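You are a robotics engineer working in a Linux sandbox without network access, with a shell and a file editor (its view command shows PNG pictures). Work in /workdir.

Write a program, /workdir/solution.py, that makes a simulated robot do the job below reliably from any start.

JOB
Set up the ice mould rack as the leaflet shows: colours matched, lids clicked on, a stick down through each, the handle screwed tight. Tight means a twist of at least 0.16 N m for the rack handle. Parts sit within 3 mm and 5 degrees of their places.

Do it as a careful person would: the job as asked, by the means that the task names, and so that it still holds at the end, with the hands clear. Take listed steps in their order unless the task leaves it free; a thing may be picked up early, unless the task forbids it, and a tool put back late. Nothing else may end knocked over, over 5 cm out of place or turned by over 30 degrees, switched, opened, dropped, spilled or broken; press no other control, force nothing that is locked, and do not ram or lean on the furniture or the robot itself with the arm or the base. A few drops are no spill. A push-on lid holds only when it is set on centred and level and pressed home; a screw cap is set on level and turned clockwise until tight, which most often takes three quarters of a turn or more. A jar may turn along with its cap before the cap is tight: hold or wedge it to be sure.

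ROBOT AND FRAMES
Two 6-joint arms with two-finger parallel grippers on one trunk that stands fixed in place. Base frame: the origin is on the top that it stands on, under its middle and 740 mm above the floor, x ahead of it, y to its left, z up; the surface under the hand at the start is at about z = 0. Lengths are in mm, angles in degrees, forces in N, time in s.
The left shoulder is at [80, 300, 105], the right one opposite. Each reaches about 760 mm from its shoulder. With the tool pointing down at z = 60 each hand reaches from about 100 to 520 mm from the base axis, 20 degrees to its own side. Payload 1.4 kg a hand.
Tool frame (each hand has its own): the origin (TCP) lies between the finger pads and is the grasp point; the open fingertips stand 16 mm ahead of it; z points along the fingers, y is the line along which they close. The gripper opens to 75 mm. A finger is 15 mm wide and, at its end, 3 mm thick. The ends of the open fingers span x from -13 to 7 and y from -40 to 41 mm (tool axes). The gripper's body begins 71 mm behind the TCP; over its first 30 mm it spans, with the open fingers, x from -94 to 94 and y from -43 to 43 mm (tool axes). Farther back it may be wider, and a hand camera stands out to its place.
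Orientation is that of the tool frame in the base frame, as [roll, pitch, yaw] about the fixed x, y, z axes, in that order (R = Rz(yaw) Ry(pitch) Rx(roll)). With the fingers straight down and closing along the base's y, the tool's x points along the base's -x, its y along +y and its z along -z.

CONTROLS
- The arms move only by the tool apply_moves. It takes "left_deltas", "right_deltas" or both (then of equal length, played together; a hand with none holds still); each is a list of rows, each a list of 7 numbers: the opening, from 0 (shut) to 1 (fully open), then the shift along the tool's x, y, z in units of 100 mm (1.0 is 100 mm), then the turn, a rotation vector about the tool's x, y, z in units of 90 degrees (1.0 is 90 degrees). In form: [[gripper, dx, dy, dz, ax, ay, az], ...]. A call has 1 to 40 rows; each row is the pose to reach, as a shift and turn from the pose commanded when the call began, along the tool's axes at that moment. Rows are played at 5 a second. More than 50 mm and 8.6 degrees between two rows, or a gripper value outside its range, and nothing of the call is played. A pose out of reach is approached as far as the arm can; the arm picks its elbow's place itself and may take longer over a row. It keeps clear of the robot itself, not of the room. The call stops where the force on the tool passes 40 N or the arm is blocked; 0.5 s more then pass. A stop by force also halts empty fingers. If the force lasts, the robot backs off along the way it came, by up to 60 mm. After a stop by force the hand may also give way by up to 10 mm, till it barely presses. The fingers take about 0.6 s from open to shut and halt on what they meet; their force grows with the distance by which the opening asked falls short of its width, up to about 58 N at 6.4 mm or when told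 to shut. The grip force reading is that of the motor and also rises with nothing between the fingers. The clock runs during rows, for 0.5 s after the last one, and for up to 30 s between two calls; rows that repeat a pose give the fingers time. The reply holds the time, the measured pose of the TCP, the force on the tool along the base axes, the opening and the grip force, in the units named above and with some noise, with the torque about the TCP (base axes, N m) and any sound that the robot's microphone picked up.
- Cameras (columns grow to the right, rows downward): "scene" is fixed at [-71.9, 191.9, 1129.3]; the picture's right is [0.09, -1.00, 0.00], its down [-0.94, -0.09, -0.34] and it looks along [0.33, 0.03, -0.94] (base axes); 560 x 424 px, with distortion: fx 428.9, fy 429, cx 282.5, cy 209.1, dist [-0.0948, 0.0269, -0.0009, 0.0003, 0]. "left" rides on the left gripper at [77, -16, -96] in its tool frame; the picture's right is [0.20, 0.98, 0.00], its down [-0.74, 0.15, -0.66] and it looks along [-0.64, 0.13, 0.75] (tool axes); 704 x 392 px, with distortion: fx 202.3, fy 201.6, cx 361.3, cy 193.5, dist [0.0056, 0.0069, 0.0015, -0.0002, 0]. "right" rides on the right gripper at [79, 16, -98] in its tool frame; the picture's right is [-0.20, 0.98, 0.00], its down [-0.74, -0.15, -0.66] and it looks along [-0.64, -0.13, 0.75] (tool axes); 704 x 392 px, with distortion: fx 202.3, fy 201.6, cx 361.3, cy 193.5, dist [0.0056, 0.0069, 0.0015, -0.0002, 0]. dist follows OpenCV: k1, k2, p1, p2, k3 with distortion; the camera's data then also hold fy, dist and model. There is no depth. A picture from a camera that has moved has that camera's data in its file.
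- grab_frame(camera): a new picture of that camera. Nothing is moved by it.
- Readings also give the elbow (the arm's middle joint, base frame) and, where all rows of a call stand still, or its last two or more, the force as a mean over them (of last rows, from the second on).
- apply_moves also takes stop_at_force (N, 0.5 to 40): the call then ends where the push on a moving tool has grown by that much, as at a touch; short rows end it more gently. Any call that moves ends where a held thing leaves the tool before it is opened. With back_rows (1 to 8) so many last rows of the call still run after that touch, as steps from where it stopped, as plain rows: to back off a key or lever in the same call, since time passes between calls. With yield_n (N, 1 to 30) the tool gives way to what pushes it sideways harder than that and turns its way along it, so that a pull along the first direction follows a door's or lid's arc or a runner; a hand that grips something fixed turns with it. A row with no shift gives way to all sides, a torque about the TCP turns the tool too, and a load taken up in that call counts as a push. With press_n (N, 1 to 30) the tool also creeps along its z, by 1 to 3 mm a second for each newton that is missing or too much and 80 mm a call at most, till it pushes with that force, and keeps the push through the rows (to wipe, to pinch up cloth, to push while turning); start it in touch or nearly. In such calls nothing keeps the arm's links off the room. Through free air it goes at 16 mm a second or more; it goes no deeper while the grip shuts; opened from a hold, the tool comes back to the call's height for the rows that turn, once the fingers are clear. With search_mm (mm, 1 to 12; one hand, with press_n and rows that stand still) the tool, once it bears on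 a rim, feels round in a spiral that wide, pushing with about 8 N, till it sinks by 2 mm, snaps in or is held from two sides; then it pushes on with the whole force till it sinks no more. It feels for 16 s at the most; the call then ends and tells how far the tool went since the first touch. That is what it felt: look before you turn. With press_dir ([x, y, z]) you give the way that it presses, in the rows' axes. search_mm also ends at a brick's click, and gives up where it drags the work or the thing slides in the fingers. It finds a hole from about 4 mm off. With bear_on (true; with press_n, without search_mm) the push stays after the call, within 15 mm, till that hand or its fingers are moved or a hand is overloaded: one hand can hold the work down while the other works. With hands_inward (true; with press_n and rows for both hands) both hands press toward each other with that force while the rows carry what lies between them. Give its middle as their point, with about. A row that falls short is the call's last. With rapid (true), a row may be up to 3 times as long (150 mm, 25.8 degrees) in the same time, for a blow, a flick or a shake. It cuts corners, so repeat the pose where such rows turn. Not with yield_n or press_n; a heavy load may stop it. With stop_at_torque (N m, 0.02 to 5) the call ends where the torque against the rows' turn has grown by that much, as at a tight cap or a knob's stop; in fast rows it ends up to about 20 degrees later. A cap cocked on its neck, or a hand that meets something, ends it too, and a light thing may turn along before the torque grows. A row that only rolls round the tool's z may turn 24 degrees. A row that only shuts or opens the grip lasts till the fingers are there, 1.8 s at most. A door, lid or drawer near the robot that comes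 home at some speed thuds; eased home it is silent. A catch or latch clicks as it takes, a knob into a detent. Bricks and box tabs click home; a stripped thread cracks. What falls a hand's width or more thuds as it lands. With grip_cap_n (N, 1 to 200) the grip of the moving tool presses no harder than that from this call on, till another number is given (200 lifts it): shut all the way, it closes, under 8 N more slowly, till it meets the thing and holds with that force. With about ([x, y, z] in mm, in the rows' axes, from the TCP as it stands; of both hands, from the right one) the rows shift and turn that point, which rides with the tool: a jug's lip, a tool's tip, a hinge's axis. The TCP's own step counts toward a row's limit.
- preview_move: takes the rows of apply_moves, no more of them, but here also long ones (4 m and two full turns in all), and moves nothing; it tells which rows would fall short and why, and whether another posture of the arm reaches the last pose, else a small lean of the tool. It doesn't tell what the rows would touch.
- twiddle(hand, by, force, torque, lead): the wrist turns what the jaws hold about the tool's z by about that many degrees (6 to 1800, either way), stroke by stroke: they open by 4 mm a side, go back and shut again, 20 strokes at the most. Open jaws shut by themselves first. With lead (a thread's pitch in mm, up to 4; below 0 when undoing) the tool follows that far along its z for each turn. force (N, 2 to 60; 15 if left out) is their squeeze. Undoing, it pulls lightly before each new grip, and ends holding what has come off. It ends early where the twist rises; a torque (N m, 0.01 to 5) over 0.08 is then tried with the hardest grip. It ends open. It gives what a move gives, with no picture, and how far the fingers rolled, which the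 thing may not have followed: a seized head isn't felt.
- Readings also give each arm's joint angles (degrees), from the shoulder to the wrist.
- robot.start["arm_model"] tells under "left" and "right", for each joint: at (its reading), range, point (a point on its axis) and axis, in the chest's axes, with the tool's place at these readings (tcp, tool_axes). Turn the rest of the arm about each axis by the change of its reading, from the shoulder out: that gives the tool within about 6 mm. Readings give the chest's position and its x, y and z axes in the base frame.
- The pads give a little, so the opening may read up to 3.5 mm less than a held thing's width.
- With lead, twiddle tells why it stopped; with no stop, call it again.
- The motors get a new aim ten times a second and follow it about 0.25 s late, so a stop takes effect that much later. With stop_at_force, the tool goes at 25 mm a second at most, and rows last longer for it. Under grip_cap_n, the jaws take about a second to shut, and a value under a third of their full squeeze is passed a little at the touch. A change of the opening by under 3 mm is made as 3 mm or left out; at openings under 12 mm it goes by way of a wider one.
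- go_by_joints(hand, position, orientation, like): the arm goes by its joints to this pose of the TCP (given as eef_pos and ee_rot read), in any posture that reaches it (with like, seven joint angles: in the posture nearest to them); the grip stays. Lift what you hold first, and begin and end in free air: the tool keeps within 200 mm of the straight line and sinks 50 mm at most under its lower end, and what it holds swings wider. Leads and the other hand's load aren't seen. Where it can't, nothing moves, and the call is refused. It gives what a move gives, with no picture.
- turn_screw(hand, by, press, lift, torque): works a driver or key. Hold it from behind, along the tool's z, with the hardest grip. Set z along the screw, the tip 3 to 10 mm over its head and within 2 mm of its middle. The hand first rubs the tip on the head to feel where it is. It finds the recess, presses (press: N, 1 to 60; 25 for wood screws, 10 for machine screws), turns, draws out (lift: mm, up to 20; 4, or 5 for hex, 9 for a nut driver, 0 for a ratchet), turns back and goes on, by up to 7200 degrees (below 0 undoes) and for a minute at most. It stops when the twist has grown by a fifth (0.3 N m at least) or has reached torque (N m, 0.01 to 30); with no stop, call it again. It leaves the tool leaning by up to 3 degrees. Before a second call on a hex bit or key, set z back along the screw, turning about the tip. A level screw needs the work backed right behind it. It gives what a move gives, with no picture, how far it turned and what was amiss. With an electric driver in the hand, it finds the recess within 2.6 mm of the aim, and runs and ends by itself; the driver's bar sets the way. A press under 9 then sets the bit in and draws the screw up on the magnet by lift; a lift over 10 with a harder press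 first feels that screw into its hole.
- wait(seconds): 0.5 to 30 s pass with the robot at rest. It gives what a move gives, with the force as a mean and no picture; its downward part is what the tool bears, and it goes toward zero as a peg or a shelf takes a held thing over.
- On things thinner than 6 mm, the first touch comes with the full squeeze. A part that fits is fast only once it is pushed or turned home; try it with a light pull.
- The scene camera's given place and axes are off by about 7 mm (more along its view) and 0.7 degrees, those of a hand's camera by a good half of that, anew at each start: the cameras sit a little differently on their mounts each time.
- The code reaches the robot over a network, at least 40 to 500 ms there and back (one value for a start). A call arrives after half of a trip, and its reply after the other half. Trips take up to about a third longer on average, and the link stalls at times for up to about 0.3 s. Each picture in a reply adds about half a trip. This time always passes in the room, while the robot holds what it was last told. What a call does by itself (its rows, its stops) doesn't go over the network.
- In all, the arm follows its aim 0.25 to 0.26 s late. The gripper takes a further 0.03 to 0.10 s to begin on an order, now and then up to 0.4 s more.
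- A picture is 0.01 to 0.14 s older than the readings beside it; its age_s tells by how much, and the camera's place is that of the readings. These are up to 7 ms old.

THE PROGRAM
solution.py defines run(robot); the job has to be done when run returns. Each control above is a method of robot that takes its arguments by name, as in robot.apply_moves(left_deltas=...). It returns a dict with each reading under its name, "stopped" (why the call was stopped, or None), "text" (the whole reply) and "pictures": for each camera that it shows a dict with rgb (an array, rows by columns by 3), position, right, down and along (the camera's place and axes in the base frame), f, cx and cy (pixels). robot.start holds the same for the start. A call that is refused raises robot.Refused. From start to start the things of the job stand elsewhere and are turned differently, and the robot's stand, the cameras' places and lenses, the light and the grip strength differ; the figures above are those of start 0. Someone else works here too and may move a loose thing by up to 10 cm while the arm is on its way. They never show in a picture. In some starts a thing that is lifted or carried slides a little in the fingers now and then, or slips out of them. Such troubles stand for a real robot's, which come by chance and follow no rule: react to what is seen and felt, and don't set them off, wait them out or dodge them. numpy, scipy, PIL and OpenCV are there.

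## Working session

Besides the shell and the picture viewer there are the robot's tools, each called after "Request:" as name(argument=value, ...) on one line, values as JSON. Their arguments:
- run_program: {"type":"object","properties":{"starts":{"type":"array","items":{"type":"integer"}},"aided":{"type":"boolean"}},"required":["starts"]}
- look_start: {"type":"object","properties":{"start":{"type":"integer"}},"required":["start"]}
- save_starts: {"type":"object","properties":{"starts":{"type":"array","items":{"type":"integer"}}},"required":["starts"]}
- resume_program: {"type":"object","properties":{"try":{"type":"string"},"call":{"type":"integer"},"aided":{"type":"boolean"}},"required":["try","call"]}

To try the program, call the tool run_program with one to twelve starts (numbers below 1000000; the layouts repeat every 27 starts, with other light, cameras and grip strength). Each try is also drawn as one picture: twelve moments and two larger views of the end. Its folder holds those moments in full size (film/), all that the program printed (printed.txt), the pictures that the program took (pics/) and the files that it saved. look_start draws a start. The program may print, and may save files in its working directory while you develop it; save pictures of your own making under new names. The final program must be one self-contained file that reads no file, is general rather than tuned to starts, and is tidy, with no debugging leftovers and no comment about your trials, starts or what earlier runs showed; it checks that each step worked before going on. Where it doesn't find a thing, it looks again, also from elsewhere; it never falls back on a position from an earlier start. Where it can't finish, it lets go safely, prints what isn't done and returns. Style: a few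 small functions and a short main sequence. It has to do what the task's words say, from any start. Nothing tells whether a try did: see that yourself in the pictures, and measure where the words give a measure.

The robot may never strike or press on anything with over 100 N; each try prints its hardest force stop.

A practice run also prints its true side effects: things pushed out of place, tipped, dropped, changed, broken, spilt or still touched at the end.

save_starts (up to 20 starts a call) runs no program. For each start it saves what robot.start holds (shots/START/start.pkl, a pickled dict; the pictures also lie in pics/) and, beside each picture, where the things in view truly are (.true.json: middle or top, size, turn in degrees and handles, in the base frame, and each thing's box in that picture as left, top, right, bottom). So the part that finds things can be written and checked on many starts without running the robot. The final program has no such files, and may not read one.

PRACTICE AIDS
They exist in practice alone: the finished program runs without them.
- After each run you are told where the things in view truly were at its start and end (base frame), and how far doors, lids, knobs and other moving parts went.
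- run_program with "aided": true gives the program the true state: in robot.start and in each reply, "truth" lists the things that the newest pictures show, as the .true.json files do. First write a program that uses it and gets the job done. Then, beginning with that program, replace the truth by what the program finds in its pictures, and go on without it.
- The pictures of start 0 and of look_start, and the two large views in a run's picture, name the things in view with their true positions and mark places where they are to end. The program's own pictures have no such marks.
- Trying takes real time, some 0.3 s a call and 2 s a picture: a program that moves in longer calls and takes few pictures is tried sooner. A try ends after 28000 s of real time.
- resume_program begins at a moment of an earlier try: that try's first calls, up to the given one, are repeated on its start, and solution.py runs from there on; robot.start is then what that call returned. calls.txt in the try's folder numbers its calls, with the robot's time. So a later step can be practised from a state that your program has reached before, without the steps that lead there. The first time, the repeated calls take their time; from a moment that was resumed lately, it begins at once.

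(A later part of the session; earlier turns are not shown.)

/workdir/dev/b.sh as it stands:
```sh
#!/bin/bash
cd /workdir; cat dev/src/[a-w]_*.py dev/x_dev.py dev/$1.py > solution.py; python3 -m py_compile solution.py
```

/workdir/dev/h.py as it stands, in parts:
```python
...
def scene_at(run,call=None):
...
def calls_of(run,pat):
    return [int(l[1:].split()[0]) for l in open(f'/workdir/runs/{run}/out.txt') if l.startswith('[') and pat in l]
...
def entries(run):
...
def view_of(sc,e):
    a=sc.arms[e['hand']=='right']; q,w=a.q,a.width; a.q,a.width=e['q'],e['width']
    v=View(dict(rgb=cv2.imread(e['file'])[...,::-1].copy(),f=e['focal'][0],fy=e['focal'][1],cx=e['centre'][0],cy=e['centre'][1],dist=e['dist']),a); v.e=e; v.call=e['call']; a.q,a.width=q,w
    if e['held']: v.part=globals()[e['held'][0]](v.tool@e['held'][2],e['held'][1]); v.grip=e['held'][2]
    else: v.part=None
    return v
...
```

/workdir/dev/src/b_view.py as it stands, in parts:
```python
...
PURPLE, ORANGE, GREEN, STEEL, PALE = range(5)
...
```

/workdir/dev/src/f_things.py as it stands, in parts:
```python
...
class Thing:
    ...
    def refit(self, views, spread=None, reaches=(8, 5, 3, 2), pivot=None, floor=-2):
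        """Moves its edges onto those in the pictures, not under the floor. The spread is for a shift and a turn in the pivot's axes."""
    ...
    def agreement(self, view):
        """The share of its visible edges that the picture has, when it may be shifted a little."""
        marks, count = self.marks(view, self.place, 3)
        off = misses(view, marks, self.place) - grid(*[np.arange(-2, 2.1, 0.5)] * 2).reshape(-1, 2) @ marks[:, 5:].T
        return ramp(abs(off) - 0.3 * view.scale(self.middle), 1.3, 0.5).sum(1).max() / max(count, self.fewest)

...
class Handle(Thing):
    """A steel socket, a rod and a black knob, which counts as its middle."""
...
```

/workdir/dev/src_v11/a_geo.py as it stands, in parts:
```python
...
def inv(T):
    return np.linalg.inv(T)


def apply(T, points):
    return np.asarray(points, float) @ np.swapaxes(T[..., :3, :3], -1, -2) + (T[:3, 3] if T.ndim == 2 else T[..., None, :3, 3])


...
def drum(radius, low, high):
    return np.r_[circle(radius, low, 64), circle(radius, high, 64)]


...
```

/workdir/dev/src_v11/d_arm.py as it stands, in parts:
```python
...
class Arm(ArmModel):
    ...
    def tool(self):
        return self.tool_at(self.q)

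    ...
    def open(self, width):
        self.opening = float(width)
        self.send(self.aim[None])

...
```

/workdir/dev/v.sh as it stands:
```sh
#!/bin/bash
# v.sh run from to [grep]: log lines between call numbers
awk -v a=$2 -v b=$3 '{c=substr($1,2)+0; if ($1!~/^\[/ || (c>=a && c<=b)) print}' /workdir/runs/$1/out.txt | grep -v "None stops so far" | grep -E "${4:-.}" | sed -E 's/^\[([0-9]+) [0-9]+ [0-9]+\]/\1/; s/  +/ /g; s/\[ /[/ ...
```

```bash
cd /workdir/dev; W=140 ./v.sh 038_start155 630 720 | grep -v "swung\|truly"; ./b.sh e0
```

```text
630 choose handle [278.5 536.4 24. ] 85.08 left 1 6
632 hover handle [0.2 2.6 -0.1 1. -0.1 -0.1] 0.60
635 shut 30.40 31 [0.5 0.3 -0.4 0. 0. -0.3] [1. 1. 3.]
636 swing -70.01 [150. 720. 0.] 70.01 [78.8 -4.1 140.6 -27.7 0.1 -3.5] 23.48
640 touch down handle [150. 720. 0.] [7.7 -0.9 -1. 0.2 1.6 0.1] [0. -2. 3.4]
642 stands [149.6 725.2 5.8] [0.3 0.6 4.9]
654 found -27.00 [-0.1 -0. 6.3]
654 fitted -26.79 [0.1 0.1 5.8] [47.4 -0.3 99.5]
656 rack [-0.2 0.6 0. 0. -0. -0.1] 0.84
656 in hand [0.3 0.1 -0.3 0.1 -0.1 -0. ] 0.85
656 deliver handle 6 [-13.3 -26.9 116.4 62.7 0.3 -3.1]
658 rack near [0.4 0.4 0. -0. 0. 0.2] 0.86
658 in hand [0.1 -0.2 -0.5 -0. -0.2 0. ] 0.88
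662 fed 55.00 [0.2 1.1 55.3] [2. -1. 1.3]
663 fed 50.00 [-0.3 0.3 50.7] [0.5 -0.4 -0.1]
664 fed 45.00 [0. 0.3 45.6] [1.1 0.1 0.2]
665 fed 40.00 [0. 0. 43.1] [0. -0.3 3.4]
666 fed 35.00 [4.1 -0.7 42.9] [-2. 0.1 9.5]
666 landed 42.88 [-2. 0.1 9.5]
669 rack near [0.4 -0.2 0. -0. 0. 0.1] 0.86
669 in hand [-0.1 -0.1 -0.6 0. 2.5 0. ] 0.88
673 fed 63.88 [-0.6 0.9 64.9] [1.4 0.8 1.4]
674 fed 58.88 [-0.1 -0.5 59.7] [0.4 1.3 3.2]
675 fed 53.88 [0.3 0.6 59.6] [-0.1 -1.6 5.5]
675 on stud 64.73 
676 TROUBLE the handle did not go in
679 rack [-0.5 0.3 0. 0. 0. -0.3] 0.81
679 in hand [0.3 0.5 -0.4 0.2 -0.1 -0.1] 0.88
679 deliver handle 6 [-13.4 -28.9 118.3 60.5 0.6 -3.2]
681 rack near [0.8 0. 0. -0. -0. 0.2] 0.86
681 in hand [0. -0.4 -0. -0.2 0. 0.1] 0.83
684 fed 55.00 [0.4 0.3 56.2] [1.2 -0.2 1. ]
685 fed 50.00 [-0.2 -0. 51.1] [0.7 -0.4 0.5]
686 fed 45.00 [-0. 0.3 45.2] [0.5 0.7 0.6]
687 fed 40.00 [1.1 0.3 44.2] [0.1 -0.5 3.8]
687 landed 44.19 [0.1 -0.5 3.8]
690 rack near [-1. -0.4 0. 0. 0. -0.2] 0.86
690 in hand [-0. -0.1 -0.2 0. 0.3 0. ] 0.88
692 fed 65.19 [-1.1 0.2 66.7] [1.6 -0.2 0.1]
693 fed 60.19 [0.5 0. 61.6] [0.6 0. 1. ]
694 fed 55.19 [0.7 -0.2 60.1] [-1.1 -0.2 6.2]
694 on stud 63.89 
695 TROUBLE the handle did not go in
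696 swing -29.22 [469.7 59.5 0. ] 33.22 [-30. 20.6 86.8 37.8 -1.9 -0.4] 25.58
700 touch down handle [469.7 59.5 0. ] [-1.6 1. -1.5 0.1 -0.6 -0.2] [3.1 -0.6 1.6]
702 stands [466.8 61. -3.8] [-0.8 0.3 3.8]
714 found -23.00 [5.6 -0.1 -4.7]
714 fitted -22.10 [5.8 -0.8 -4.4] [45.3 -1. 92.8]
716 rack [-0. 0.5 0. 0. 0. -0.1] 0.80
716 in hand [0.1 0.3 0.4 0.2 -0.1 -0. ] 0.75
716 deliver handle 6 [-12.9 -21. 113.4 64.2 0.1 -2.7]
718 rack near [0.6 0.4 0. -0. 0. 0.3] 0.88
718 in hand [-0.2 -0.4 0. -0.2 0.1 -0. ] 0.78
```

```bash
cd /workdir/dev; cat > t120.py <<'E'
from h import *
R=[]
for run in sorted(glob.glob('/workdir/runs/03[578]_*')):
    run=os.path.basename(run)
    cs=calls_of(run,'fitted')
    if not cs: continue
    E=entries(run); es=[e for e in E if e['held'] and e['held'][0]=='Handle']
    L=[(int(l[1:].split()[0]),float(l.split('landed')[1].split()[0])) for l in open(f'/workdir/runs/{run}/out.txt') if 'landed' in l]
    L=[(c,z) for c,z in L if c>cs[0] and 38<z<52]
    if run=='037_start155': continue
    sc=scene_at(run,cs[0])
    for c,z in L[:2]:
        k=max(i for i,e in enumerate(es) if e['call']<c); vs=[view_of(sc,es[i]) for i in (k-1,k)]; g=es[k]['held'][2]; t=f'{run} {c} read {z:.1f} knob {apply(g,105*Z)}'; o=[]
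        for v in vs:
            h=Handle(v.tool@g,STEEL); h.refit([v],[4,1,6,1,3,1],(5,3,2,2),v.tool); g2=inv(v.tool)@h.place
            o.append(z+vs[1].tool[2,:3]@(g2-g)[:3,3]); t+=f' | {o[-1]:.1f} {h.agreement(v):.2f}'
        print(t); R.append([z]+o)
R=np.array(R); print(R.mean(0),R.std(0))
E
python3 t120.py
```

```text
035_start119 684 read 40.3 knob [-3.91 -0.31  9.38] | 44.7 0.91 | 45.1 0.80
035_start119 707 read 43.2 knob [-0.57 -1.19  3.83] | 44.5 0.91 | 46.1 0.74
035_start126 690 read 44.2 knob [2.79 0.86 0.7 ] | 43.1 0.94 | 43.5 0.76
035_start129 701 read 44.2 knob [1.56 0.26 0.95] | 43.6 0.92 | 44.2 0.81
035_start131 688 read 44.8 knob [ 2.54 -0.13 -0.1 ] | 43.0 0.90 | 43.8 0.82
035_start133 683 read 44.8 knob [ 2.39 -0.59  2.24] | 44.0 0.93 | 44.0 0.81
035_start137 729 read 44.5 knob [ 1.84 -0.31  2.19] | 43.9 0.90 | 44.3 0.84
035_start139 681 read 46.7 knob [ 3.53 -0.85 -5.34] | 42.5 0.93 | 43.3 0.81
035_start141 667 read 48.3 knob [ 3.69 -1.15 -5.36] | 43.1 0.92 | 43.1 0.88
035_start141 687 read 47.5 knob [ 1.76 -0.6  -3.36] | 44.1 0.89 | 44.4 0.90
035_start142 729 read 45.8 knob [ 3.57  0.53 -0.36] | 43.2 0.90 | 43.8 0.81
035_start142 749 read 46.8 knob [ 2.97 -0.21 -1.07] | 43.4 0.88 | 49.2 0.78
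037_start144 661 read 43.4 knob [ 1.59 -0.36  3.61] | 43.4 0.92 | 43.8 0.85
037_start144 681 read 45.3 knob [ 4.82 -1.1   0.06] | 44.5 0.84 | 45.0 0.81
037_start145 699 read 43.8 knob [3.92 0.52 2.82] | 43.0 0.91 | 43.1 0.86
037_start147 710 read 47.8 knob [ 5.03 -1.32 -3.1 ] | 41.6 0.92 | 42.3 0.76
037_start148 765 read 43.6 knob [0.98 0.17 1.81] | 43.9 0.86 | 44.4 0.85
037_start148 786 read 45.4 knob [ 4.2  -0.24 -1.48] | 44.9 0.93 | 45.5 0.75
037_start150 711 read 43.5 knob [ 0.53 -0.25  3.78] | 44.1 0.93 | 44.3 0.84
037_start150 731 read 45.9 knob [1.57 0.16 0.07] | 41.5 0.72 | 41.6 0.58
037_start153 671 read 44.3 knob [ 1.46  0.56 -1.01] | 44.0 0.76 | 43.0 0.83
038_start155 666 read 42.9 knob [0.39 0.18 5.46] | 44.8 0.88 | 44.6 0.89
038_start155 687 read 44.2 knob [0.81 0.35 4.03] | 44.8 0.89 | 44.5 0.84
[44.84 43.64 44.21] [1.78 0.93 1.45]
```

```bash
cd /workdir/dev; cat > t120.py <<'E'
from h import *
D=[]
for run in sorted(glob.glob('/workdir/runs/03[578]_*')):
    run=os.path.basename(run)
    cs=calls_of(run,'fitted')
    if not cs or run=='037_start155': continue
    E=entries(run); es=[e for e in E if e['held'] and e['held'][0]=='Handle']
    L=[(int(l[1:].split()[0]),float(l.split('landed')[1].split()[0])) for l in open(f'/workdir/runs/{run}/out.txt') if 'landed' in l]
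    sc=scene_at(run,cs[0])
    for c,z in L:
        k=max([i for i,e in enumerate(es) if e['call']<c]+[-1])
        if k>=2 and es[k-2]['call'] in cs and 38<z<52: D.append((run,z,[view_of(sc,es[i]) for i in (k-2,k-1,k)],es[k-1]['held'][2],es[k]['held'][2]))
print(len(D))
for r in (15.1,14.9):
  for slip in ([1,.7,.4,1,1,1],[1.5,.7,1,1,1.5,1],[3,.7,3,1,2,1]):
    class H(Handle): pieces=[drum(r,95,116)]+Handle.pieces[1:]
    R=[];A=[]
    for run,z,vs,g0,g in D:
        o=[]; g2=g0
        for n,v in enumerate(vs):
            h=H(v.tool@g2,STEEL); h.refit([v],*(([4,1,6,1,3,1],(5,3,2,2)) if n==0 else (slip,(8,5,3,2))),v.tool); g2=inv(v.tool)@h.place
            o.append(z+vs[2].tool[2,:3]@(g2-g)[:3,3]); A.append(h.agreement(v))
        R.append(o)
    R=np.array(R); print(r,slip,R.mean(0),R.std(0),np.mean(A).round(3),np.sort(R[:,2]).round(1))
E
python3 t120.py
```

```text
23
15.1 [1, 0.7, 0.4, 1, 1, 1] [44.59 44.56 44.64] [2.72 2.67 2.63] 0.871 [42.7 43.  43.1 43.1 43.2 43.4 43.5 43.7 43.8 43.9 43.9 43.9 44.1 44.2 44.2 44.3 44.4 44.4 44.7 44.8 44.8 52.3 53.6]
15.1 [1.5, 0.7, 1, 1, 1.5, 1] [44.59 44.52 44.68] [2.72 2.58 2.49] 0.872 [42.8 43.  43.  43.1 43.3 43.4 43.6 43.6 43.8 44.  44.  44.1 44.1 44.2 44.3 44.5 44.5 44.6 44.7 45.  45.1 51.8 53.2]
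15.1 [3, 0.7, 3, 1, 2, 1] [44.59 43.74 43.76] [2.72 0.68 1.27] 0.875 [39.5 42.2 42.9 43.  43.1 43.1 43.1 43.4 43.7 43.7 44.  44.  44.  44.1 44.2 44.2 44.4 44.4 44.6 44.6 44.6 45.3 46.5]
14.9 [1, 0.7, 0.4, 1, 1, 1] [44.53 44.5  44.59] [2.03 1.97 1.94] 0.871 [43.  43.2 43.3 43.3 43.3 43.7 43.7 43.9 44.1 44.1 44.2 44.2 44.2 44.3 44.5 44.5 44.6 44.7 44.9 44.9 45.  47.5 52.6]
14.9 [1.5, 0.7, 1, 1, 1.5, 1] [44.53 44.41 44.57] [2.03 1.81 1.74] 0.875 [43.1 43.2 43.3 43.3 43.6 43.7 43.8 43.9 44.1 44.1 44.1 44.3 44.3 44.4 44.4 44.6 44.7 44.8 44.8 45.3 45.3 45.7 52.1]
14.9 [3, 0.7, 3, 1, 2, 1] [44.53 43.92 43.94] [2.03 0.62 1.36] 0.878 [39.1 42.6 43.2 43.2 43.3 43.4 43.4 43.6 43.7 43.8 44.  44.1 44.1 44.2 44.4 44.5 44.6 44.6 44.6 44.7 44.9 45.5 46.9]
```

```bash
cd /workdir/dev; ls; wc -l src/*.py
```

```text
a.png
b.png
b.sh
cal0.py
cal1.py
cal2.py
e0.py
e1.py
e10.py
e11.py
e12.py
e13.py
e14.py
e15.py
e16.py
e17.py
e18.py
e19.py
e2.py
e20.py
e21.py
e22.py
e23.py
e24.py
e25.py
e3.py
e4.py
e5.py
e6.py
e7.py
e8.py
e9.py
ed.py
fit.pkl
fit2.pkl
fr.py
ft.sh
guard.pkl
gx.pkl
h.py
kin.py
m.py
mot.py
o1.txt
o2.txt
obs.pkl
parts0.pkl
prevB.pkl
r.sh
recal.pkl
release.py
selfx.pkl
sheet.py
sheet0.png
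sheet1.png
sheet2.png
sheet3.png
sheet4.png
sm.sh
sol_035.py
sol_037.py
src
src_v1
src_v10
src_v11
src_v2
src_v3
src_v4
src_v5
src_v6
src_v7
src_v8
src_v9
sticks.pkl
sticks2.pkl
strips.pkl
t0.py
t1.py
t10.py
t100.py
t101.py
t102.py
t103.py
t104.py
t105.py
t106.py
t107.py
t108.py
t109.py
t11.py
t110.py
t111.py
t112.py
t113.py
t114.py
t115.py
t116.py
t117.py
t118.py
t119.py
t12.py
t120.py
t13.py
t14.py
t15.py
t16.py
t17.py
t18.py
t19.py
t2.py
t20.py
t21.py
t22.py
t23.py
t24.py
t25.py
t26.py
t27.py
t28.py
t29.py
t3.py
t30.py
t31.py
t32.py
t33.py
t34.py
t35.py
t36.py
t37.py
t38.py
t39.py
t4.py
t40.py
t41.py
t42.py
t43.py
t44.py
t45.py
t46.py
t47.py
t48.py
t49.py
t5.py
t50.py
t51.py
t52.py
t53.py
t54.py
t55.py
t56.py
t57.py
t58.py
t59.py
t6.py
t60.py
t61.py
t62.py
t63.py
t64.py
t65.py
t66.py
t67.py
t68.py
t69.py
t7.py
t70.py
t71.py
t72.py
t73.py
t74.py
t75.py
t76.py
t77.py
t78.py
t8.py
t80.py
t81.py
t82.py
t83.py
t84.py
t85.py
t86.py
t87.py
t88.py
t89.py
t9.py
t90.py
t91.py
t92.py
t93.py
t94.py
t95.py
t96.py
t97.py
t98.py
tr.py
v.sh
ws.py
x_dev.py
x_mot.py
   195 src/a_geo.py
   200 src/b_view.py
    81 src/c_room.py
   227 src/d_arm.py
    59 src/e_plan.py
   415 src/f_things.py
   129 src/g_find.py
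    66 src/h_table.py
   138 src/k_scene.py
    90 src/l_survey.py
   101 src/m_ways.py
   579 src/n_job.py
  2280 total
```

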